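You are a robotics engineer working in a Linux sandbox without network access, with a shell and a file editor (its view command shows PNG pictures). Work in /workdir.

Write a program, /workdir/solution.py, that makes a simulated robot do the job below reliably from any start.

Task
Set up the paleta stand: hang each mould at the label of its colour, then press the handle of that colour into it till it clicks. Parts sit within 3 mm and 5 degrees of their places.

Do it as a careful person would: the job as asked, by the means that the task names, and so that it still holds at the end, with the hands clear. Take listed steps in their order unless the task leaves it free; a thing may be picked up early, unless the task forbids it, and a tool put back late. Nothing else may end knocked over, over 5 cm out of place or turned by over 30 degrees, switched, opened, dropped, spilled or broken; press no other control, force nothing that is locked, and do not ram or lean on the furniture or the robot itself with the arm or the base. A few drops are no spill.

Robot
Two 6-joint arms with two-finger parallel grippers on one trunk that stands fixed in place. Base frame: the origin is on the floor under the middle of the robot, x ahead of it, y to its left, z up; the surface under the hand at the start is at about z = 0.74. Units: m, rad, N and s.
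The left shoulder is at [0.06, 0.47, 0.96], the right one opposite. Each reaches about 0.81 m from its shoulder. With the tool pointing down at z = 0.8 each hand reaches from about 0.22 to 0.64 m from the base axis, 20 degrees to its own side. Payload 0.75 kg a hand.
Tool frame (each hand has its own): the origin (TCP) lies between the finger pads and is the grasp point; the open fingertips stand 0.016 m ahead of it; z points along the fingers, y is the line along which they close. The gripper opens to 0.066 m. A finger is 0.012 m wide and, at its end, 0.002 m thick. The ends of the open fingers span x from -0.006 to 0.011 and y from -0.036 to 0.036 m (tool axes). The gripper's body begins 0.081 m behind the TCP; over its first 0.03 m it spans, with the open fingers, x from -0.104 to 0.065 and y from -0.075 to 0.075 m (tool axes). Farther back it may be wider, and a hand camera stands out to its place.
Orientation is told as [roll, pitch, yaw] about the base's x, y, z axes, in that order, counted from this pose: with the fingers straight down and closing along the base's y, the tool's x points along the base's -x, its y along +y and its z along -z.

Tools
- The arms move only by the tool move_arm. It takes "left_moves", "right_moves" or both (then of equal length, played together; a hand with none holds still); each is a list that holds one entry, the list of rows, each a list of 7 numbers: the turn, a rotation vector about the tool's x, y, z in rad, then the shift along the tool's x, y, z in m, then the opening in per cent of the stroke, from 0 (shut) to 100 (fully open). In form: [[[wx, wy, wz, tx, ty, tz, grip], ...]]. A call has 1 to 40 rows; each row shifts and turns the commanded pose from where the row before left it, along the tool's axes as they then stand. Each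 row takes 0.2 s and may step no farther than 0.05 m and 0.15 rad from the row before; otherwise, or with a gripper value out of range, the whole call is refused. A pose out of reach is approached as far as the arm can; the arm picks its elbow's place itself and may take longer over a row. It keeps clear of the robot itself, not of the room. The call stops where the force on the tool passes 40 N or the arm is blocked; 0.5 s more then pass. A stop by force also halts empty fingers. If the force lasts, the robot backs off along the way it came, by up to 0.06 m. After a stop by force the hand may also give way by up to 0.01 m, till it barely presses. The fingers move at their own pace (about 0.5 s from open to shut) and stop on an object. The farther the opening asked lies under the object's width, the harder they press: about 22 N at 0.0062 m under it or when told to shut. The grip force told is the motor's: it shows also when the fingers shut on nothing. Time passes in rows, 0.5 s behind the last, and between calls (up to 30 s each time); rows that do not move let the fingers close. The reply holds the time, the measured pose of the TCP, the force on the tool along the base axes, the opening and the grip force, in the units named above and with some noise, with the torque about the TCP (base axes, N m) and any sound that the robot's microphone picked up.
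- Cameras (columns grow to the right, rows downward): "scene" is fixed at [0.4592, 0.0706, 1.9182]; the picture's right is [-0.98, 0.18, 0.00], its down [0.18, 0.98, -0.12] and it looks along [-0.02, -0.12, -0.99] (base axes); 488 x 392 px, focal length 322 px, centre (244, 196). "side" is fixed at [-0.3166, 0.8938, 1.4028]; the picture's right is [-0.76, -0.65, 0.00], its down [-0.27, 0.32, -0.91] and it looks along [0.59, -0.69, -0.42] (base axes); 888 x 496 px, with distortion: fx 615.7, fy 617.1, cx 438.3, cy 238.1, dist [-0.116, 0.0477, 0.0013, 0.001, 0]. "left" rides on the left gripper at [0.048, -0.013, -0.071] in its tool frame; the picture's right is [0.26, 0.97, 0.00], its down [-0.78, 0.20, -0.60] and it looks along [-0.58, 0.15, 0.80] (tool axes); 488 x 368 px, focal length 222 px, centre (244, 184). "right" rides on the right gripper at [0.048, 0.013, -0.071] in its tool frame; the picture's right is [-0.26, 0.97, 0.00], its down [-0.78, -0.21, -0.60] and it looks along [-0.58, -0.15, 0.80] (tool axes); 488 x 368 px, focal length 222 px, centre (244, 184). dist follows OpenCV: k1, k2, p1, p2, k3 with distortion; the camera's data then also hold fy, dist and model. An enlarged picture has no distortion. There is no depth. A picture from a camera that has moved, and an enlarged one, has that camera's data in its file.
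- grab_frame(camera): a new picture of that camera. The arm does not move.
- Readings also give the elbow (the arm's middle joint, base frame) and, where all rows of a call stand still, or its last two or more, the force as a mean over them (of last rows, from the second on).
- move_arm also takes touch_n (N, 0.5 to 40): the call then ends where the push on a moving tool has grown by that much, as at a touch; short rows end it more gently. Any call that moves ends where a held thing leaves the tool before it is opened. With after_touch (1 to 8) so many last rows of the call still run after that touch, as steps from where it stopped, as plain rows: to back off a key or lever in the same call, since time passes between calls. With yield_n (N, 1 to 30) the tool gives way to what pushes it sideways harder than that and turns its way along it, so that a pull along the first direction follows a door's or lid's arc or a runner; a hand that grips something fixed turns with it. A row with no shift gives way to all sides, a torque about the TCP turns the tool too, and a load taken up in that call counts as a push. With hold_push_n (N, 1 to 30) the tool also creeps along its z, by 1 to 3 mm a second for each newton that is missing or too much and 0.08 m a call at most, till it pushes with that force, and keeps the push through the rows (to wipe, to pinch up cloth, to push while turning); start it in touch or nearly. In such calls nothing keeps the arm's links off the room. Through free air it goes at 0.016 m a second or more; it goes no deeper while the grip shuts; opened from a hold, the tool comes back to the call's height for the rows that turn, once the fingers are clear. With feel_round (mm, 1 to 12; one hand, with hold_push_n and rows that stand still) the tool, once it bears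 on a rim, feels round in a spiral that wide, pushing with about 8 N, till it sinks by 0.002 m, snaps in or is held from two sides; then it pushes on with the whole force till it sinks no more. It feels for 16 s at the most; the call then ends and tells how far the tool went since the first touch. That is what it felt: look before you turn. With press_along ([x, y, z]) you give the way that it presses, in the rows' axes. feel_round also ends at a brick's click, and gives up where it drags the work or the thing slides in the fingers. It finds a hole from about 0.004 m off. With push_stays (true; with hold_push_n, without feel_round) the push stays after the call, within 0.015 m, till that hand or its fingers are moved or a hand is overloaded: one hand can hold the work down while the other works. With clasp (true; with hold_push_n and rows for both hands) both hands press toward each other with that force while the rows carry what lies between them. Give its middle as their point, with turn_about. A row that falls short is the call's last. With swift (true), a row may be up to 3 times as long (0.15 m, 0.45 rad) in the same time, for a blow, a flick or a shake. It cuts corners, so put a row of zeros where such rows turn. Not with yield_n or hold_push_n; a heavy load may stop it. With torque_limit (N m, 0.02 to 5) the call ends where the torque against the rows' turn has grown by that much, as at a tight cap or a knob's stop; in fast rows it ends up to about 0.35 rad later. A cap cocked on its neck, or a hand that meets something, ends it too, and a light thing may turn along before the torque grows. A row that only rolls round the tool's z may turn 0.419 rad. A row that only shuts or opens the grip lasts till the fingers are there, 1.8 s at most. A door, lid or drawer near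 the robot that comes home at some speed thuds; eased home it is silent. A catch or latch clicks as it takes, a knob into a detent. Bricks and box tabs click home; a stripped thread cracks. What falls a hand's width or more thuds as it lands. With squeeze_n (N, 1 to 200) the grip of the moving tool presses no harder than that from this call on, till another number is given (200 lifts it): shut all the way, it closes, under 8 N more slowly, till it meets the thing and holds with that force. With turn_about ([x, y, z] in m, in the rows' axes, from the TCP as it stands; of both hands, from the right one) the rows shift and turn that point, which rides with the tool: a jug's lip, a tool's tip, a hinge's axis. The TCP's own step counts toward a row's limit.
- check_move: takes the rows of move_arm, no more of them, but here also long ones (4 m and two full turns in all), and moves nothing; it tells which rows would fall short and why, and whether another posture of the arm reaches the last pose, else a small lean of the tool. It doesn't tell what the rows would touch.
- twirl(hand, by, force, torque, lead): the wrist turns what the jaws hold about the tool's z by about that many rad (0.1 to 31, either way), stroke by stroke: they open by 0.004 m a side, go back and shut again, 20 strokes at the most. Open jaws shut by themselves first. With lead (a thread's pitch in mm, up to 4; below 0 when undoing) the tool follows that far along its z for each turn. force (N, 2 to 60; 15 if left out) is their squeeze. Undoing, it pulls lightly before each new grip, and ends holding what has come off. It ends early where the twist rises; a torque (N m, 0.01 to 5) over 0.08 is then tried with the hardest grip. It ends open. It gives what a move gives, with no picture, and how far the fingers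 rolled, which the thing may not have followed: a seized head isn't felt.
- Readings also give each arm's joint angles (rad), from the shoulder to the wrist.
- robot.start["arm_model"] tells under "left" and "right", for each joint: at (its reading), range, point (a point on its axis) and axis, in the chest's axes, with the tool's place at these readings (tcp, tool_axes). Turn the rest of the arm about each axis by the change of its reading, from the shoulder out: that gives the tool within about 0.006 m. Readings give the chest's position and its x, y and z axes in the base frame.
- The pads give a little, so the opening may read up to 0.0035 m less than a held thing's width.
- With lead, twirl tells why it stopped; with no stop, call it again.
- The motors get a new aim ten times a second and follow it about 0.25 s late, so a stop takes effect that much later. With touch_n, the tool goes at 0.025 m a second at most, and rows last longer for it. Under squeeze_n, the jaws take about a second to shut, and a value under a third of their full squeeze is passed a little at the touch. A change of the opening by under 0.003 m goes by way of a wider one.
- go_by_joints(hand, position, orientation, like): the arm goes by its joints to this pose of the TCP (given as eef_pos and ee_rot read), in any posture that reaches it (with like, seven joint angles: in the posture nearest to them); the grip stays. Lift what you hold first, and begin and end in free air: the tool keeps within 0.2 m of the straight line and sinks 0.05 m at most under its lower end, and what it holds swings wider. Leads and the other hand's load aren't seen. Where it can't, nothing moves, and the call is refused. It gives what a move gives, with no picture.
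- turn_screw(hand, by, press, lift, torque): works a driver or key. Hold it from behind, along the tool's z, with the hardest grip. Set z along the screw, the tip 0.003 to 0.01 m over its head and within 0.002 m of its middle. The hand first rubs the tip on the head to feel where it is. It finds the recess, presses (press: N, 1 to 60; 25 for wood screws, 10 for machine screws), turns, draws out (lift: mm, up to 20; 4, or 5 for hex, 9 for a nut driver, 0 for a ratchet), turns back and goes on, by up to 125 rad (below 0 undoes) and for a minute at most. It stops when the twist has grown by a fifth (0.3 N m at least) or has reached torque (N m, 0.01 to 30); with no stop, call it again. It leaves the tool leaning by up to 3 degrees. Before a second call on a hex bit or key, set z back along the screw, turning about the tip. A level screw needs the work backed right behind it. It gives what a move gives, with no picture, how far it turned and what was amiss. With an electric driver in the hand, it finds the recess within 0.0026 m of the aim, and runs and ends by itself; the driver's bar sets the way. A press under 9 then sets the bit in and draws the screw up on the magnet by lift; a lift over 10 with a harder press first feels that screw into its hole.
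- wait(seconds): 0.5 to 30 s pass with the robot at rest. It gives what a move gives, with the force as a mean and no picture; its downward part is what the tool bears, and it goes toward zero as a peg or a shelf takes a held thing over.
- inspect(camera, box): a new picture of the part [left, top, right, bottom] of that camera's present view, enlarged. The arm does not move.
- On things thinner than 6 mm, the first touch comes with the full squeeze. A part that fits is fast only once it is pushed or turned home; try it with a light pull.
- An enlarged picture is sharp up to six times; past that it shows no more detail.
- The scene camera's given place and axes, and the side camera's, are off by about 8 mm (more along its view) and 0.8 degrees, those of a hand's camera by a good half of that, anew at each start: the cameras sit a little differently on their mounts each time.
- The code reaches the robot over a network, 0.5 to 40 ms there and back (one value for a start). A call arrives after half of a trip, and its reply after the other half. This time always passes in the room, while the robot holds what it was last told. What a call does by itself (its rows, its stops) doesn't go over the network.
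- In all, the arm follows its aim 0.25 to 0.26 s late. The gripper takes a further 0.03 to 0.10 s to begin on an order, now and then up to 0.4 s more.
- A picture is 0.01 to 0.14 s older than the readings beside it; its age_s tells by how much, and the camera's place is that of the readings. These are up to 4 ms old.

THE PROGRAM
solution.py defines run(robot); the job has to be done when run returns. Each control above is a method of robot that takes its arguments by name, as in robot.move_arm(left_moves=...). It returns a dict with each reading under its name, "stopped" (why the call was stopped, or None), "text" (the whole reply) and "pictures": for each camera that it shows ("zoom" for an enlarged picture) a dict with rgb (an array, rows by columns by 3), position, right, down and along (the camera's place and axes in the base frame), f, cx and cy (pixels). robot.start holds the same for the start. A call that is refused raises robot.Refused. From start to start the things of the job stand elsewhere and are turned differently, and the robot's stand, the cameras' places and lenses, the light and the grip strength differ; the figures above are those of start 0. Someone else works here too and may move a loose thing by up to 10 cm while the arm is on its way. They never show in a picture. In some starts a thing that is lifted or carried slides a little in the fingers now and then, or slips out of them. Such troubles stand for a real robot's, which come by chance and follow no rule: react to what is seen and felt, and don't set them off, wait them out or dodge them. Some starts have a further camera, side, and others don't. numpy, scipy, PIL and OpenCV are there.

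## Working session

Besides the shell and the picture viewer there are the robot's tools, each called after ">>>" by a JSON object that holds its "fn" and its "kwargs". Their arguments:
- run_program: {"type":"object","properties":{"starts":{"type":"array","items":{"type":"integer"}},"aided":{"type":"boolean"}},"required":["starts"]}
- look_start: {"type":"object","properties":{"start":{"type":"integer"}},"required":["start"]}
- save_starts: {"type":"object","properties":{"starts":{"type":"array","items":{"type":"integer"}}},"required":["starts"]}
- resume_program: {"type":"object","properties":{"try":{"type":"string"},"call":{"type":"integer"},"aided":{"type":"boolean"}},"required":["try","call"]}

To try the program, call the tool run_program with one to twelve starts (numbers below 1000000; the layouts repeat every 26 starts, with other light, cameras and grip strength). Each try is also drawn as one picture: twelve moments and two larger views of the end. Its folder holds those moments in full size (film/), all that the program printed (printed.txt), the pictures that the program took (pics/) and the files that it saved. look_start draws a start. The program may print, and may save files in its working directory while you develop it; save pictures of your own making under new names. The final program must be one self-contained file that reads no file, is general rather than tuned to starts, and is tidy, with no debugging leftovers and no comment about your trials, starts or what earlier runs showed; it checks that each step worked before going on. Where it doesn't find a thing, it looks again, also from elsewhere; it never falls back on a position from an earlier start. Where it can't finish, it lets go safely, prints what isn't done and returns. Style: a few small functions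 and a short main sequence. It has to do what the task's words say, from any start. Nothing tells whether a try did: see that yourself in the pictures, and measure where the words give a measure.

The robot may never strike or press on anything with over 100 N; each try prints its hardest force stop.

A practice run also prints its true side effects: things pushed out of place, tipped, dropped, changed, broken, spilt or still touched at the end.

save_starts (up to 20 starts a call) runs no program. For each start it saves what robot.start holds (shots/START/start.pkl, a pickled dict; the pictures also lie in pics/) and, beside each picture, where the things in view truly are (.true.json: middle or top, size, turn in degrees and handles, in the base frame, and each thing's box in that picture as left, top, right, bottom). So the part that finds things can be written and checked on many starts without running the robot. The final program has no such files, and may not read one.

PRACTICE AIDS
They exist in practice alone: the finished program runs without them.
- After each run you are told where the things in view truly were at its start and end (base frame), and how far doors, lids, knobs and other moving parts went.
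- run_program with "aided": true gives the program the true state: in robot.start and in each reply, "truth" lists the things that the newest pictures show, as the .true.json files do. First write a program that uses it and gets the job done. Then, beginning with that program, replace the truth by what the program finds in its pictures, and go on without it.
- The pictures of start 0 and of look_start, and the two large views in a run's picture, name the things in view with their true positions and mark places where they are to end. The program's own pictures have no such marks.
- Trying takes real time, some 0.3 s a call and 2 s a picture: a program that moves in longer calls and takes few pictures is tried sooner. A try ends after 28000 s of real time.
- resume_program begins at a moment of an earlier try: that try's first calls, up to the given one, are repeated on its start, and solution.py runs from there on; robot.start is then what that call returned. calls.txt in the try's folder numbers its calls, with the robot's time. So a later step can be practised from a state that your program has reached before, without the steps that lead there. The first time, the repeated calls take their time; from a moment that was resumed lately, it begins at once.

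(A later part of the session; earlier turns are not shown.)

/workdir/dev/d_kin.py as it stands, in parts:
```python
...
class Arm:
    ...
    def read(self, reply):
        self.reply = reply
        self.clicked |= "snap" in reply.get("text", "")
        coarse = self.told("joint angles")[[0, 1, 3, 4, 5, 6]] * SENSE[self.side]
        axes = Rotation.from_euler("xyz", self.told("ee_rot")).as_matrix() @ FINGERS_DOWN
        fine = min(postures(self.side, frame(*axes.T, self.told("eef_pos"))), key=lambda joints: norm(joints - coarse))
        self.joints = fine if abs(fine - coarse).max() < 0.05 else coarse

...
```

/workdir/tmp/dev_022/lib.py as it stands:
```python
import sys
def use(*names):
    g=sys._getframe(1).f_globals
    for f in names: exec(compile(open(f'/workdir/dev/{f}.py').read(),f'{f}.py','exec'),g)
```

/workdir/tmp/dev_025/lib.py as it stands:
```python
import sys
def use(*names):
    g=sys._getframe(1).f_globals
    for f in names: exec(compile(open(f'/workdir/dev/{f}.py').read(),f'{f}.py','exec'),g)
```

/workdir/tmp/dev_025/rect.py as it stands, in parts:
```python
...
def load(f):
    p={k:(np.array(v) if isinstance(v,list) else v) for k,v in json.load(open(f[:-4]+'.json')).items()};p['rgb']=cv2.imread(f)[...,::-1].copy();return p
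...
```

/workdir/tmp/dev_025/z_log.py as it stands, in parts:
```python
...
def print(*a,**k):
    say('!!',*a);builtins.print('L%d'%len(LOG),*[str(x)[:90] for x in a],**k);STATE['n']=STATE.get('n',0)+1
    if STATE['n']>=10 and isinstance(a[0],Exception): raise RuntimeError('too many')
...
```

View /workdir/runs/033_start82/film.png

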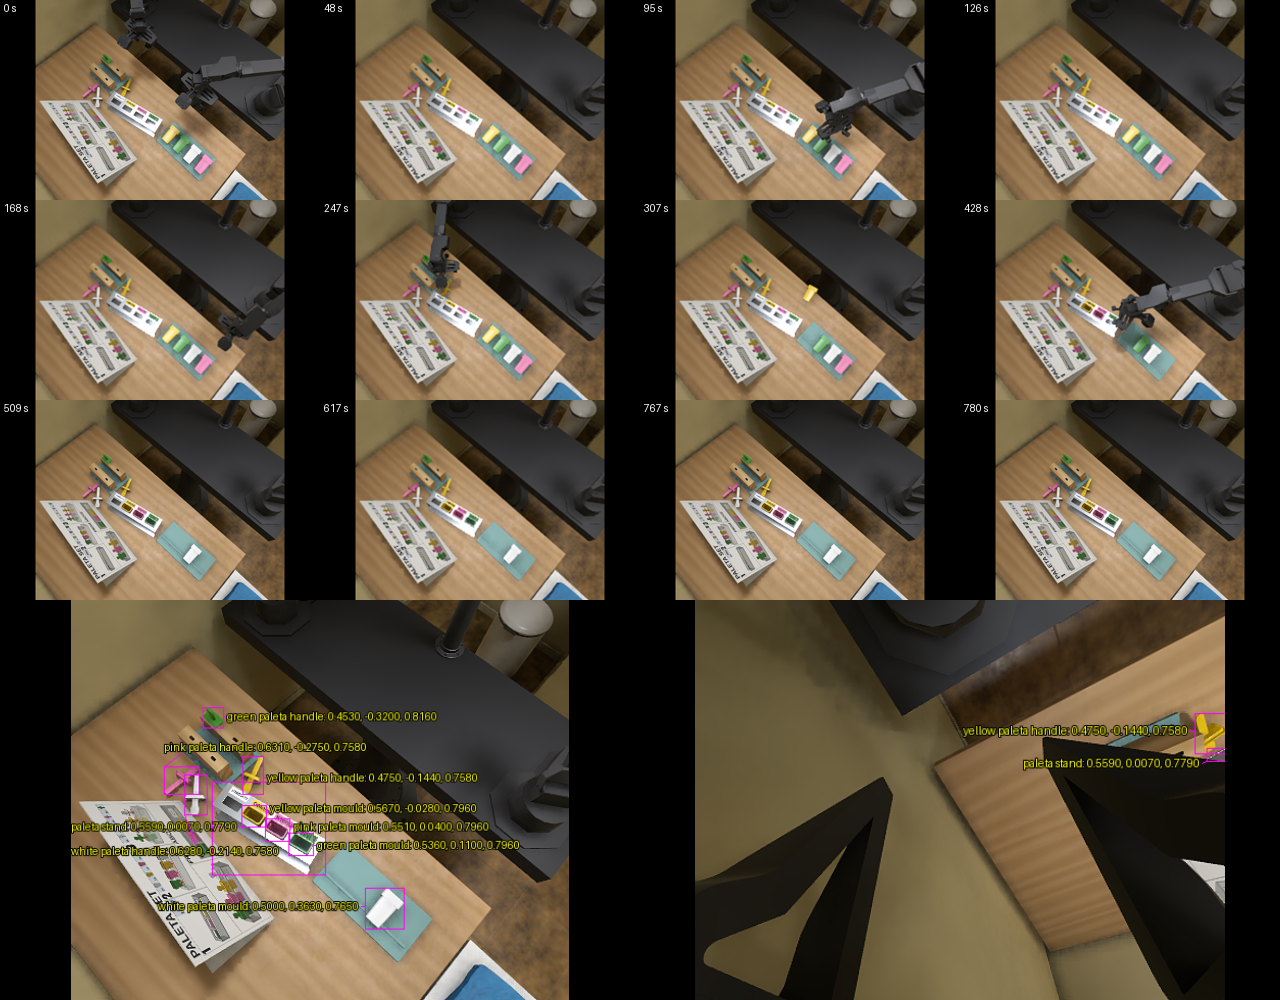

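```bash
cd /workdir/dev; cat show.py; cat rw.py; grep -n "SURVEY" ../runs/033_start82/log.txt | cut -c1-600; python3 show.py 033_start82 0
```

```text
from lib import use
use('a_geom','b_shapes','c_fit','d_kin','dbg')
def shape_of(n): return {'stand':STAND,'holder':HOLDER,'board':BOARD,'leaflet':LEAFLET}.get(n) or (MOULD if 'mould' in n else HANDLE)
def loadlog(run):
    return pickle.load(open(sorted(glob.glob(f'/workdir/runs/*{run}/log.pkl'))[-1],'rb'))
def picture(r): return {**r['pic'],'rgb':cv2.imdecode(r['pic']['rgb'],1)}
def overlay(r,k=1.3,gam=.8,plain=False):
    v=View(picture(r),r['cam']);items=[(shape_of(n),p) for n,p in r['poses'].items() if p is not None];k=k*488/v.size[0]
    if r['load']: items.append((shape_of(r['load']),r['tool']@r['grip']))
    fing=[(s,r['tool']@shift(0,k_*r['opening']/2,0)) for s,k_ in zip(FINGERS,(1,-1))] if r['side'] else []
    im=(np.clip(v.rgb,0,1)**gam*255).astype('u1');im=cv2.resize(im,None,fx=k,fy=k,interpolation=cv2.INTER_CUBIC)
    for it in [] if plain else items:
        v.hiders=fing+[o for o in items if o is not it]
        idx,side,outer,w=visible_edges(v,*it)
        if not len(idx):continue
        u=(v.project(apply(it[1],it[0].points[idx]))+.5)*k-.5
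        for p,o in zip(u,outer): cv2.circle(im,(int(p[0]*16),int(p[1]*16)),12,(255,0,0) if o else (0,80,255),-1,cv2.LINE_AA,4)
    return im[:int(368*k*v.size[0]/488+.5)] if __name__=="__main__" else im
if __name__=='__main__':
    L=loadlog(sys.argv[1]);ids=sys.argv[2:]
    k=2 if len(ids)<=2 else 1.3 if len(ids)<=6 else 1
    mont([overlay(L[int(i.strip('p'))],k,plain='p' in i) for i in ids],2 if len(ids) in(2,4) else min(len(ids),3 if len(ids)<=9 else 4),'/workdir/tmp/a.png',ids)
from lib import use
use('a_geom','b_shapes','c_fit','d_kin','e_plan','f_world','g_survey','g_find','h_act','i_main','dbg')
class Rb: pass
def loadlog(run): return pickle.load(open(sorted(glob.glob(f'/workdir/runs/*{run}/log.pkl'))[-1],'rb'))
def picture(r): return {**r['pic'],'rgb':cv2.imdecode(r['pic']['rgb'],1)}
def restore(L,n):
    rb=Rb();rb.start=pickle.load(open('/workdir/shots/0/start.pkl','rb'));w=World(rb);r=L[n]
    w.set_table(*r['table']);w.doubt=r['doubt'].astype(float)
    for t in w.things: t.pose=r['poses'][t.name]
    if w.stand.pose is not None:
      for p in w.parts:
        if p.pose is not None and norm(p.pose[:3,3]-(w.stand.pose@SEATS[p.colour])[:3,3])<.004: p.carrier=w.stand
    for a in w.arms:
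        q=[x for x in L[:n+1] if x['side']==a.side][-1]
        a.offsets,a.mount,a.grip,a.joints=q['offsets'].copy(),q['mount'],q['grip'],q['joints']
        a.reply=dict(a.reply);a.reply[a.side+'_opening']=q['opening'];a.opening=q['opening'];a.width=q['opening']+.001;a.looked_from=a.joints
        if q is r: a.load=next((t for t in w.things if t.name==r['load']),None);arm=a
        else: a.joints=PARKED[a.side]
    w.eye.pose=[x for x in L[:n+1] if x['side'] is None][-1]['cam']
    return w,(arm if r['side'] else w.eye),View(picture(r),r['cam'])
3:L0 SURVEY [le 58/98 m27] [st 115/476 m-173] [ho 142/260 m48] [bo 249/333 m183] [gm 41/77 m11] [pm -] [ym 48/116 m-10] [wm 30/91 m-29] [gh 68/78 m57] [ph 111/125 m93] [yh 6/114 m-82] [wh 28/127 m-52] [st 126/479 m-155] [ho 137/292 m12] [gm 45/74 m22] [pm -] [ym 49/116 m-11] [wm 33/91 m-22] [yh 6/114 m-82] [wh 28/127 m-52]
105:L29 SURVEY [le 55/85 m31] st:123/479 st:122/479 [st 124/480 m-160] [ho 124/260 m16] bo:248/333 bo:250/333 [bo 329/341 m320] [gm 26/57 m1] pm:9/103 pm:28/116 [pm 21/57 m-9] ym:79/90 wm:59/108 wm:60/114 [wm 32/91 m-17] gh:32/84 gh:57/68 ph:111/124 yh:133/135 wh:29/72 wh:40/73 [wh 25/123 m-54] [st 111/478 m-181] [ho 93/208 m0] [gm 33/58 m5] [pm 22/47 m0]
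331:L94 SURVEY [le 58/93 m31] st:364/398 [ho 109/289 m-35] bo:318/341 gm:77/107 pm:86/109 ym:88/108 wm:59/85 wm:51/73 gh:62/78 gh:66/79 ph:108/124 yh:122/124 wh:19/66 wh:23/67 [wh 23/127 m-61] [ho 109/289 m-34] [wh 23/127 m-61]
361:L103 SURVEY [le 56/92 m27] st:339/362 [ho 168/201 m142] bo:323/341 gm:77/107 pm:88/109 ym:87/108 wm:57/85 wm:53/75 gh:63/64 ph:108/124 yh:122/124 [wh 24/127 m-59] [wh 24/127 m-59]
383:L109 SURVEY [le 56/92 m28] st:337/362 ho:169/201 ho:151/199 bo:323/341 gm:79/107 pm:87/109 ym:87/108 wm:57/85 wm:53/73 gh:66/66 ph:108/124 yh:122/124 wh:20/68 wh:22/74 [wh 28/128 m-52] [wh 28/128 m-52]
394:L112 SURVEY [le 63/98 m35] st:338/362 ho:165/202 ho:153/199 bo:322/341 gm:77/107 pm:86/109 ym:87/108 wm:56/85 wm:61/81 gh:66/66 ph:110/124 yh:123/124 wh:52/132 wh:49/127 [wh 26/127 m-57] [wh 26/127 m-57]
425:L121 SURVEY [le 63/100 m33] st:339/362 ho:163/202 ho:153/199 bo:320/341 gm:79/107 pm:87/109 ym:88/108 wm:62/83 wm:51/74 gh:65/66 ph:109/124 yh:123/124 [wh 28/128 m-53] [wh 28/128 m-53]
428:L122 SURVEY [le 54/92 m23] st:339/362 ho:167/202 ho:151/198 bo:320/341 gm:75/107 pm:88/109 ym:87/108 wm:61/82 wm:54/74 gh:66/66 ph:111/124 yh:122/124 [wh 22/127 m-62] [wh 22/127 m-62]
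431:L123 SURVEY [le 62/98 m33] st:339/362 ho:162/202 ho:157/199 bo:320/341 gm:79/107 pm:85/109 ym:88/108 wm:60/83 wm:52/74 gh:66/66 ph:109/124 yh:124/124 [wh 23/127 m-61] [wh 23/127 m-61]
434:L124 SURVEY [le 62/98 m34] st:338/362 ho:166/202 ho:156/199 bo:319/341 gm:77/107 pm:86/109 ym:86/108 wm:63/83 wm:53/74 gh:66/66 ph:111/124 yh:124/124 [wh 22/127 m-63] [wh 22/127 m-63]
```

View /workdir/tmp/a.png

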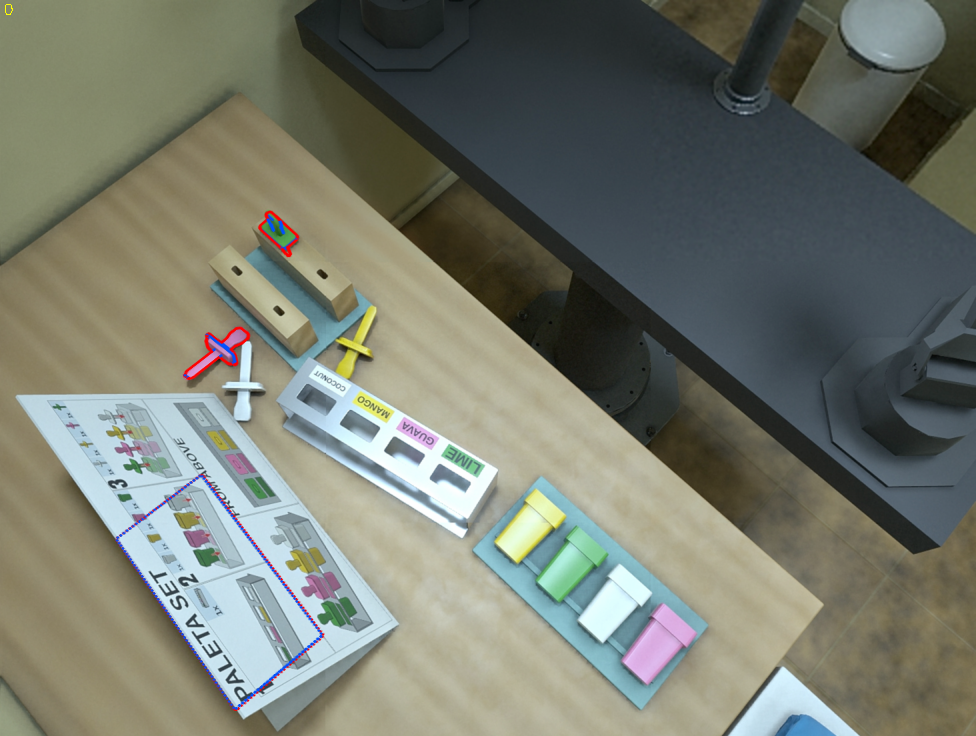

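```bash
cd /workdir/dev; cat > t_e.py <<'EOF'
exec(open('/workdir/dev/rw.py').read())
import glob
for d in sorted(glob.glob('/workdir/runs/03[23]_start*')+glob.glob('/workdir/runs/02[67]_start*')):
    try: L=pickle.load(open(d+'/log.pkl','rb'))
    except Exception: continue
    s=int(d.split('start')[1])
    print(d[-11:],s%26,[tuple(np.round(r['table'],3).tolist()) for r in L if r['side'] is None][:3])
EOF
python3 t_e.py | sort -k2,2n; grep -n "TABLE_LENGTH\|LEAFLET" *.py | grep -v "^t" | head -20
```

```text
/026_start0 0 [(0.31, -0.705), (0.3, -0.685)]
027_start52 0 [(0.31, -0.7), (0.3, -0.695)]
033_start78 0 [(0.31, -0.71), (0.305, -0.697)]
027_start53 1 [(0.265, -0.67), (0.255, -0.7), (0.255, -0.7)]
033_start79 1 [(0.25, -0.695), (0.25, -0.695), (0.25, -0.695)]
027_start54 2 [(0.205, -0.63), (0.205, -0.64)]
033_start80 2 [(0.195, -0.63), (0.195, -0.63), (0.195, -0.632)]
027_start55 3 [(0.255, -0.64), (0.25, -0.63)]
033_start81 3 [(0.24, -0.645), (0.24, -0.635), (0.24, -0.63)]
027_start56 4 [(0.3, -0.625), (0.29, -0.64), (0.29, -0.635)]
033_start82 4 [(0.165, -0.65), (0.16, -0.675), (0.165, -0.65)]
027_start57 5 [(0.195, -0.715), (0.205, -0.735)]
033_start83 5 [(0.205, -0.715), (0.205, -0.72), (0.205, -0.715)]
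/026_start6 6 [(0.245, -0.69), (0.245, -0.68), (0.245, -0.68)]
027_start58 6 [(0.245, -0.67), (0.25, -0.67)]
033_start84 6 [(0.255, -0.69), (0.255, -0.69), (0.253, -0.685)]
027_start59 7 [(0.195, -0.69), (0.205, -0.7)]
033_start85 7 [(0.21, -0.69), (0.208, -0.687)]
/026_start8 8 [(0.22, -0.675), (0.245, -0.68), (0.245, -0.68)]
027_start60 8 [(0.235, -0.69), (0.235, -0.685), (0.235, -0.685)]
032_start60 8 [(0.235, -0.69), (0.238, -0.687), (0.238, -0.687)]
027_start61 9 [(0.255, -0.685), (0.25, -0.68), (0.25, -0.675)]
026_start10 10 [(0.295, -0.79), (0.295, -0.78)]
027_start62 10 [(0.32, -0.81), (0.295, -0.79), (0.295, -0.79)]
027_start63 11 [(0.19, -0.69), (0.2, -0.68)]
032_start64 12 [(0.315, -0.66), (0.313, -0.655), (0.31, -0.65)]
032_start65 13 [(0.31, -0.66), (0.303, -0.655), (0.295, -0.65)]
032_start66 14 [(0.3, -0.77), (0.3, -0.772), (0.3, -0.775)]
032_start67 15 [(0.2, -0.735), (0.2, -0.74), (0.2, -0.735)]
032_start68 16 [(0.3, -0.8), (0.3, -0.792), (0.3, -0.785)]
026_start17 17 [(0.205, -0.62), (0.195, -0.625), (0.195, -0.62)]
032_start69 17 [(0.21, -0.65), (0.208, -0.645)]
026_start70 18 [(0.195, -0.8), (0.19, -0.795), (0.19, -0.795)]
033_start96 18 [(0.205, -0.79), (0.2, -0.79)]
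032_start71 19 [(0.215, -0.63), (0.208, -0.63)]
026_start20 20 [(0.28, -0.69), (0.28, -0.69), (0.28, -0.69)]
032_start72 20 [(0.31, -0.685), (0.303, -0.68), (0.295, -0.675)]
033_start98 20 [(0.315, -0.67), (0.308, -0.667), (0.3, -0.67)]
032_start73 21 [(0.205, -0.81), (0.203, -0.8)]
033_start74 22 [(0.225, -0.82), (0.223, -0.812), (0.22, -0.805)]
26_start100 22 [(0.195, -0.785), (0.19, -0.775), (0.19, -0.775)]
26_start126 22 [(0.195, -0.785), (0.19, -0.785), (0.19, -0.785)]
026_start23 23 [(0.2, -0.64), (0.205, -0.63), (0.205, -0.63)]
032_start75 23 [(0.195, -0.62), (0.195, -0.622)]
026_start24 24 [(0.185, -0.66), (0.2, -0.645)]
032_start76 24 [(0.19, -0.63), (0.195, -0.63)]
026_start25 25 [(0.235, -0.615), (0.235, -0.62)]
033_start77 25 [(0.25, -0.625), (0.248, -0.63)]
a_geom.py:15:TABLE, TABLE_LENGTH = 0.74, 1.2
b_shapes.py:25:LEAFLET = Shape([block(-210, 210, 0, 297, -3, 0)], spacing=10 * MM)
f_world.py:33:        self.board, self.leaflet = Thing(BOARD, None, "board"), Thing(LEAFLET, "white", "leaflet")
f_world.py:52:        self.front, self.right, self.left = front, right, right + TABLE_LENGTH
g_find.py:12:    LEAFLET: [(upright(10, X, 59), spread((1, 1, 4), (15, 15, 3)))],
g_survey.py:30:    steps, span = change[xs > front].sum(0) / (seen[xs > front, 2:-2].sum(0) + 10), round(TABLE_LENGTH / 0.005)
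show.py:3:def shape_of(n): return {'stand':STAND,'holder':HOLDER,'board':BOARD,'leaflet':LEAFLET}.get(n) or (MOULD if 'mould' in n else HANDLE)
```

```bash
cd /workdir/dev; cat c_fit.py b_shapes.py; cat t_det.py
```

```text
# ---------------------------------------------------------------- seeing

def ramp(value, low, high):
    return np.clip((value - low) / (high - low), 0, 1)


class View:
    """A picture and its camera's pose, with the things (shape, pose) that may hide the one sought or look alike."""

    def __init__(self, picture, pose=None):
        self.pose = camera_pose(picture) if pose is None else pose
        self.f, self.centre = picture["f"], np.array([picture["cx"], picture["cy"]]) - 0.5
        self.rgb = cv2.GaussianBlur(picture["rgb"].astype(np.float32) / 255, (0, 0), 0.7)
        self.size = np.array(self.rgb.shape[1::-1])
        self.hiders, self.alike, self.masks = [], [], {}

    def mask(self, colour):
        """How much each pixel looks like that colour, from 0 to 1."""
        if colour not in self.masks:
            h, s, v = cv2.split(cv2.cvtColor(self.rgb, cv2.COLOR_RGB2HSV))

            def hue(middle, half, soft):
                return ramp(abs((h - middle + 180) % 360 - 180), half + soft, half)

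            self.masks[colour] = {
                "green": lambda: hue(108, 22, 14) * ramp(s, 0.2, 0.35) * ramp(v, 0.06, 0.12),
                "pink": lambda: hue(336, 22, 14) * ramp(s, 0.12, 0.22) * ramp(v, 0.1, 0.18),
                "yellow": lambda: hue(51, 9, 5) * ramp(s + (h - 45) * 0.025 + 0.25 * ramp(v, 0.85, 0.97), 0.5, 0.62)
                * ramp(s, 0.2, 0.3) * ramp(v, 0.12, 0.2),
                "white": lambda: ramp(s, 0.3, 0.17) * ramp(v, 0.22, 0.34) * (1 - self.mask("teal")),
                "teal": lambda: hue(165, 30, 18) * ramp(s, 0.09, 0.16) * ramp(v, 0.1, 0.18),
                "black": lambda: ramp(v, 0.36, 0.24),
            }[colour]().astype(np.float32)
        return self.masks[colour]

    def project(self, points):
        local = apply(inv(self.pose), points)
        return local[..., :2] / np.maximum(local[..., 2:], 1e-4) * self.f + self.centre

    def inside(self, pixels, margin=2):
        return ((pixels > margin) & (pixels < self.size - 1 - margin)).all(-1)

    def on_level(self, pixels, z):
        """Where the rays through these pixels meet the level plane at height z."""
        local = (np.asarray(pixels, float) - self.centre) / self.f
        ray = local @ self.pose[:3, :2].T + self.pose[:3, 2]
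        return self.pose[:3, 3] + ray * (z - self.pose[2, 3]) / ray[..., 2:]

    def hidden(self, points, grow=1 * MM):
        hidden, eye = np.zeros(len(points), bool), self.pose[:3, 3]
        rays = unit(points - eye)
        for shape, pose in self.hiders:
            near = norm(np.cross(rays, apply(pose, shape.centre) - eye), axis=1) < shape.radius + grow
            if near.any():
                back = inv(pose)
                hidden[near] |= shape.first_hit(apply(back, eye), apply(back, points[near]), grow) < 0.995
        return hidden


def camera_pose(picture):
    return frame(*(picture[k] for k in ("right", "down", "along", "position")))


def sample(image, pixels):
    pixels = pixels.astype(np.float32)
    return cv2.remap(image, pixels[..., 0], pixels[..., 1], cv2.INTER_LINEAR, borderMode=cv2.BORDER_REPLICATE)


def visible_edges(view, shape, pose):
    """Which edge points show in the view, a sideways step from each, and which of them are silhouette."""
    eye = apply(inv(pose), view.pose[:3, 3])
    ray = unit(shape.points - eye)
    f1, f2 = (shape.n1 * ray).sum(1), (shape.n2 * ray).sum(1)
    rim = f1 * f2 < 0
    crease = (np.maximum(f1, f2) < -0.15) & (((shape.n1 * shape.n2).sum(1) < 0.3) | (shape.tag >= 0))
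    index = np.flatnonzero(rim | crease)
    side = np.cross(ray[index], shape.tangent[index])
    slant = norm(side, axis=1)
    side = unit(side) * np.sign((side * shape.outward[index]).sum(1))[:, None]
    points = shape.points[index]
    world = apply(pose, points)
    keep = (shape.first_hit(eye, points, -0.3 * MM) > 1) | ((shape.tag[index] >= 0) & shape.shows_inside(eye, points))
    keep &= view.inside(view.project(world)) & (slant > 0.25)
    keep[keep] = ~view.hidden(world[keep])
    index, side = index[keep], side[keep]
    outer = rim[index] & np.isinf(shape.first_hit(eye, points[keep] + side * 1.2 * MM))
    return index, side, outer, shape.weight[index] * slant[keep]


def edge_marks(view, pixels, normal, tints, reach):
    """The four plainest edges across each of these outline pixels: how far off, how trusted, and what they count.

    An edge at which the pixel's own colour ends is trusted most; one without that colour counts less.
    """
    steps = np.arange(-reach - 3, reach + 4)
    line = pixels[:, None] + normal[:, None] * steps[:, None]
    rgb = np.sqrt(sample(view.rgb, line) + 0.02)
    slope = norm(rgb[:, 2:] - rgb[:, :-2], axis=2)
    trust = np.full((len(pixels), len(steps) - 6), 0.5)
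    for tint in set(tints) - {None}:
        own = sample(view.mask(tint), line[tints == tint])
        inner, outer = (own[:, :-6] + own[:, 1:-5]) / 2, (own[:, 5:-1] + own[:, 6:]) / 2
        ends = (inner - outer).clip(0)
        trust[tints == tint] = 0.3 + 0.3 * ends + 0.1 * inner if tint == "white" else np.maximum(ends, 0.08 + 0.12 * inner)
    before, here, after = slope[:, 1:-3], slope[:, 2:-2], slope[:, 3:-1]
    sure = np.where(trust > 0.11, 1, 0.6)
    trust *= (here >= before) * (here > after) * ramp(here, 0.015, 0.08) * view.inside(line[:, 3:-3], 1)
    offsets = steps[3:-3] + 0.5 * (after - before) / np.maximum(2 * here - before - after, 1e-6)
    best = np.argsort(-trust * (0.3 + here) * np.exp(-(steps[3:-3] / reach) ** 2), axis=1)[:, :4]
    return (np.take_along_axis(marks, best, 1) for marks in (offsets.clip(-reach, reach), trust, sure * (trust > 0.04)))


def outline(view, shape, pose, colour, reach):
    """For each visible edge point: how a turn and shift of the shape move it sideways in the picture,
    the edges that lie near it there, its weight, and whether an edge has to show there."""
    index, side, outer, weight = visible_edges(view, shape, pose)
    if not len(index):
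        return np.zeros((0, 6)), *np.zeros((3, 0, 4)), weight, outer
    points = apply(pose, shape.points[index])
    pixels, ahead, beside = (view.project(points + step @ pose[:3, :3].T * MM) for step in (0 * side, shape.tangent[index], side))
    normal = unit(ahead - pixels)[:, ::-1] * [1, -1]
    normal *= np.sign(((beside - pixels) * normal).sum(1))[:, None]
    due = outer | (shape.tag[index] >= 0)
    tints = np.where(due, np.array([tint for _, tint in shape.outlines] + [colour], object)[shape.tag[index]], None)
    for other, there in view.alike:
        tints[np.isfinite(other.first_hit(apply(inv(there), view.pose[:3, 3]), apply(inv(there), points)))] = None
    local = apply(inv(view.pose), points)
    pull = np.c_[normal, -(normal * local[:, :2]).sum(1) / local[:, 2]] * view.f / local[:, 2:] @ view.pose[:3, :3].T
    slope = np.c_[np.cross(points - apply(pose, shape.centre), pull), pull]
    return slope, *edge_marks(view, pixels, normal, tints, reach), weight, due


class Fit(collections.namedtuple("Fit", "pose doubt found due")):
    """A pose, the doubt that is left about it, how much of its outline was found, and how much should be visible."""

    def share(self):
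        return self.found / (self.due + 1)

    def score(self):
        return self.found - 0.8 * (self.due - self.found)


def tempered(found, centre, guess, doubt):
    """A fit counts for less against its guess the less of its outline was found."""
    learnt = inv(found.doubt) - inv(doubt)
    damping = inv(np.eye(6) + learnt @ spread(1.2, 1) * (0.2 + 5 * ramp(found.share(), 0.85, 0.5)) ** 2)
    left = inv(inv(doubt) + damping @ learnt)
    step = left @ damping @ inv(found.doubt) @ gap(guess @ centre, found.pose @ centre)
    return found._replace(pose=nudged(guess @ centre, step) @ inv(centre), doubt=(left + left.T) / 2)


def fit(view, shape, colour, guess, doubt, starts=60):
    """Moves the shape onto its edges in the view, from many starts within the covariance doubt round the guess.

    A seventh unknown is how far blur has swollen the outline.
    """
    centre, stiff = shift(*shape.centre), block_diag(inv(doubt), 0.35 ** -2)
    scatter = np.random.default_rng(0).standard_normal((starts, 7)) @ np.linalg.cholesky(inv(stiff)).T
    middle = guess @ centre
    unsure = norm(np.std(scatter[:, :6], axis=0) * np.repeat([shape.radius / 2, 1], 3))
    reach = int(np.clip(2 * unsure * view.f / norm(middle[:3, 3] - view.pose[:3, 3]), 16, 45))
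    for reach, count, blurs in ((reach, starts, (5, 3.5, 2.5, 1.7, 1.2)), (8, starts // 4, (3, 2, 1.4, 1)), (4, 1, (1.3, 1, 0.8))):
        slope, offsets, trust, counts, weight, due = outline(view, shape, middle @ inv(centre), colour, reach)
        slope, back, steps = np.c_[slope, due], np.r_[gap(middle, guess @ centre), 0], scatter[:max(count, 1)]
        size = np.sqrt(np.square(steps @ slope.T).sum(1) / (len(slope) + 1) + 1e-9)
        steps = steps * (np.linspace(0, 0.55 * reach, len(steps)) / size).clip(0, 4)[:, None]
        for blur in blurs:
            near = trust * np.exp(-0.5 * ((offsets - (steps @ slope.T)[..., None]) / blur) ** 2)
            target, best = (near ** 2 * offsets).sum(2) / ((near ** 2).sum(2) + 1e-12), near.max(2)
            weighed = slope.T * (best * weight)[:, None] / (1 + blur ** 2)
            left = inv(weighed @ slope + stiff)
            steps = (left @ (weighed @ target[..., None] + (stiff @ back)[:, None]))[..., 0]
        k = (best @ weight - 0.12 * (((steps - back) @ stiff) * (steps - back)).sum(1)).argmax()
        middle = nudged(middle, steps[k, :6])
    found = (counts * (abs(offsets - (slope @ steps[k])[:, None]) < 1.5)).max(1, initial=0)
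    return tempered(Fit(middle @ inv(centre), left[k, :6, :6], weight @ (found * due), weight @ due), centre, guess, doubt)


# ---------------------------------------------------------------- the things of the job, in mm

SLOTS = dict(zip(COLOURS, (-105, -35, 35, 105)))
STAND_TOP, COLLAR = 78, 22
SEATS = {colour: shift(x * MM, 0, (STAND_TOP + COLLAR) * MM) for colour, x in SLOTS.items()}

MOULD = Shape([loft((0, 28, 15.5, 4.5), (-COLLAR, 28, 15.5, 4.5)), loft((-21, 24.05, 11.55, 4.5), (-88, 21, 8.3, 4.9))],
              [(ring(*size), None) for size in ((-1.5, 24.8, 12.3, 4.8), (-19.3, 24.7, 12.3, 4.3), (-81.7, 18.5, 5.6, 4.8))],
              throats=[ring(0, 27, 14.5), ring(-1.6, 24.8, 12.3), ring(-20, 21.8, 9.6)])
HANDLE = Shape([loft((3, 28, 15.5, 4.8), (0, 28, 15.5, 4.8)),
                loft((1, 24.6, 12.55, 6), (-4.3, 24.6, 12.55, 6), (-5.9, 23.4, 11.1, 5)),
                loft((-5, 7, 2.15, 1.7), (-60, 7, 2.15, 1.7), (-66, 4, 1.4, 1.2)),
                loft((2, 8.55, 4.2, 3), (20.05, 8.55, 4.2, 3)),
                loft((20, 8.55, 4.2, 3), (30, 12, 4.7, 4), (43, 12, 4.7, 4), (47, 9, 3.7, 3))], spacing=2.5 * MM)
CLOSE_UP = {MOULD: MOULD, HANDLE: Shape(HANDLE.solids, [(ring(47, 9, 3.7, 3), None)], 2.5 * MM)}
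STAND = Shape([block(-150, 150, -45, 30, STAND_TOP - 2.5, STAND_TOP), block(-150, 150, -45, 45, 0, 2.5),
               block(-150, -148, -44, 29, 3, STAND_TOP - 3), block(148, 150, -44, 29, 3, STAND_TOP - 3)],
              [(ring(STAND_TOP, 25, 12.2, 4, x), None) for x in SLOTS.values()]
              + [(ring(STAND_TOP, 28, 10, 0, x, -30.3), colour) for colour, x in SLOTS.items()], 4 * MM)
HOLDER = Shape([block(-100, 100, -75, 75, 0, 10), block(-85, 85, 22, 62, 10.2, 80), block(-85, 85, -62, -22, 10.2, 80)],
               [(ring(10, 99.8, 74.8), "teal")], 5 * MM)
BOARD = Shape([block(-145, 145, -70, 70, 0, 10)], [(ring(10, 144.8, 69.8), "teal")], 5 * MM)
LEAFLET = Shape([block(-210, 210, 0, 297, -3, 0)], spacing=10 * MM)

FINGERTIP = np.array([3.3, 0, 16]) * MM
FINGER = [loft((15.9, 4.9, 0.77, 0, 3.35, 0.89), (-30, 17.7, 8.7, 0, -0.3, 13.3)),
          loft((-29, 17.5, 8.5, 0, 0, 13), (-48, 27, 11, 0, 0, 16.5), (-71, 22, 11, 0, 0, 17))]
GRIPPER_BODY = [block(-22, 22, -75, 75, -99, -71), block(-32, 32, -50, 50, -99, -81), block(30, 65, -27, 27, -90, -66),
                block(-122, -40, -26, 26, -138, -90), block(-43, 25, -25, 25, -135, -83)]
FINGERS = [Shape([solid * [1, side, 1] for solid in FINGER]) for side in (1, -1)]
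GRIPPER = Shape(GRIPPER_BODY, spacing=1)
UPPER_ARM, LOWER_ARM = (Shape([block(-45, ahead, -50, 50, -40, far)], spacing=1) for ahead, far in ((100, 340), (45, 380)))
from lib import use
use('a_geom','b_shapes','c_fit','d_kin','e_plan','f_world','g_survey','g_find','truth','dbg')
class Rb: pass
files={int(f[-12:-10])%26:f for f in glob.glob('/workdir/runs/01[456]*/scene.pkl')}
_accept=World.accept;F={}
def accept(self,eye,thing,found): F[thing]=found,k;_accept(self,eye,thing,found)
World.accept=accept
for s in map(int,sys.argv[1:]):
    d=pickle.load(open(files[s],'rb'));rb=Rb();rb.start=pickle.load(open(f'/workdir/shots/{s}/start.pkl','rb'));rb.start['pictures']['scene']=d['scene']
    w=World(rb);v=View(d['scene']);w.set_table(*table_edges(v));t0=time.time();out=[]
    for a,sg in zip(w.arms,(1,-1)): a.joints=np.array([0.7*sg,-1,2.05,0,2,0])
    tr={thing_of(w,t['name']):t for t in d['truth']};F.clear()
    for k in range(2):
      for t in w.things:
        if t.pose is None: locate(w,w.eye,v,t)
    for t in w.things:
        n=''.join(x[0] for x in t.name.split()) if ' ' in t.name else t.name[:2]
        if t.pose is None: out.append(n+':NONE');continue
        f,k=F[t];o='%s%s:%.2f'%(n,'*'*k,f.found/(f.due+1e-9))
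        if t in tr and t is not w.leaflet:
            e=(t.middle()[:3,3]-tr[t]['centre'])*1000
            if t is w.stand: e0=e*[1,1,0]
            e=e-e0;tl=np.degrees(np.arccos(t.pose[2,2]))
            if norm(e[:2])>12 or abs(e[2])>7 or abs(tl-tr[t]['tilt'])>9: o+='(%d %d %d t%d/%d)'%(*e,tl,tr[t]['tilt'])
        if f.found<.8*f.due or len(o)>7: out.append(o)
    print(s,'%.0fs'%(time.time()-t0),' '.join(out),flush=True)
    pickle.dump({'eye':w.eye.pose,'table':table_edges(View(d['scene'],w.eye.pose)),**{t.name:t.pose for t in w.things}},open(f'/workdir/tmp/det{s}.pkl','wb'))
    v.hiders=[];v.pose=w.eye.pose;im=draw(v,w.placed());cv2.imwrite(f'/workdir/tmp/det{s}.png',im[...,::-1])
```

```bash
cd /workdir; ls shots | tr '\n' ' '; df -h . | tail -1; nproc
```

```text
0 1 10 11 12 13 14 15 16 17 18 19 2 20 21 22 23 24 25 3 4 5 6 7 8 9 /dev/vda        252G  7.5G   74G  10% /
2
```

>>> {"fn": "save_starts", "kwargs": {"starts": [200,201,202,203,204,205,206,207,208,209,210,211,212,213,214,215,216,217,218,219]}}

```text
shots/200: start.pkl, pics/000_scene.true.json, pics/000_right.true.json, pics/000_left.true.json, pics/000_side.true.json
shots/201: start.pkl, pics/000_scene.true.json, pics/000_right.true.json, pics/000_left.true.json, pics/000_side.true.json
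shots/202: start.pkl, pics/000_scene.true.json, pics/000_right.true.json, pics/000_left.true.json, pics/000_side.true.json
shots/203: start.pkl, pics/000_scene.true.json, pics/000_right.true.json, pics/000_left.true.json, pics/000_side.true.json
shots/204: start.pkl, pics/000_scene.true.json, pics/000_right.true.json, pics/000_left.true.json, pics/000_side.true.json
shots/205: start.pkl, pics/000_scene.true.json, pics/000_right.true.json, pics/000_left.true.json, pics/000_side.true.json
shots/206: start.pkl, pics/000_scene.true.json, pics/000_right.true.json, pics/000_left.true.json, pics/000_side.true.json
shots/207: start.pkl, pics/000_scene.true.json, pics/000_right.true.json, pics/000_left.true.json, pics/000_side.true.json
shots/208: start.pkl, pics/000_scene.true.json, pics/000_right.true.json, pics/000_left.true.json, pics/000_side.true.json
shots/209: start.pkl, pics/000_scene.true.json, pics/000_right.true.json, pics/000_left.true.json, pics/000_side.true.json
shots/210: start.pkl, pics/000_scene.true.json, pics/000_right.true.json, pics/000_left.true.json, pics/000_side.true.json
shots/211: start.pkl, pics/000_scene.true.json, pics/000_right.true.json, pics/000_left.true.json, pics/000_side.true.json
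shots/212: start.pkl, pics/000_scene.true.json, pics/000_right.true.json, pics/000_left.true.json, pics/000_side.true.json
shots/213: start.pkl, pics/000_scene.true.json, pics/000_right.true.json, pics/000_left.true.json, pics/000_side.true.json
shots/214: start.pkl, pics/000_scene.true.json, pics/000_right.true.json, pics/000_left.true.json, pics/000_side.true.json
shots/215: start.pkl, pics/000_scene.true.json, pics/000_right.true.json, pics/000_left.true.json, pics/000_side.true.json
shots/216: start.pkl, pics/000_scene.true.json, pics/000_right.true.json, pics/000_left.true.json, pics/000_side.true.json
shots/217: start.pkl, pics/000_scene.true.json, pics/000_right.true.json, pics/000_left.true.json, pics/000_side.true.json
shots/218: start.pkl, pics/000_scene.true.json, pics/000_right.true.json, pics/000_left.true.json, pics/000_side.true.json
shots/219: start.pkl, pics/000_scene.true.json, pics/000_right.true.json, pics/000_left.true.json, pics/000_side.true.json
```

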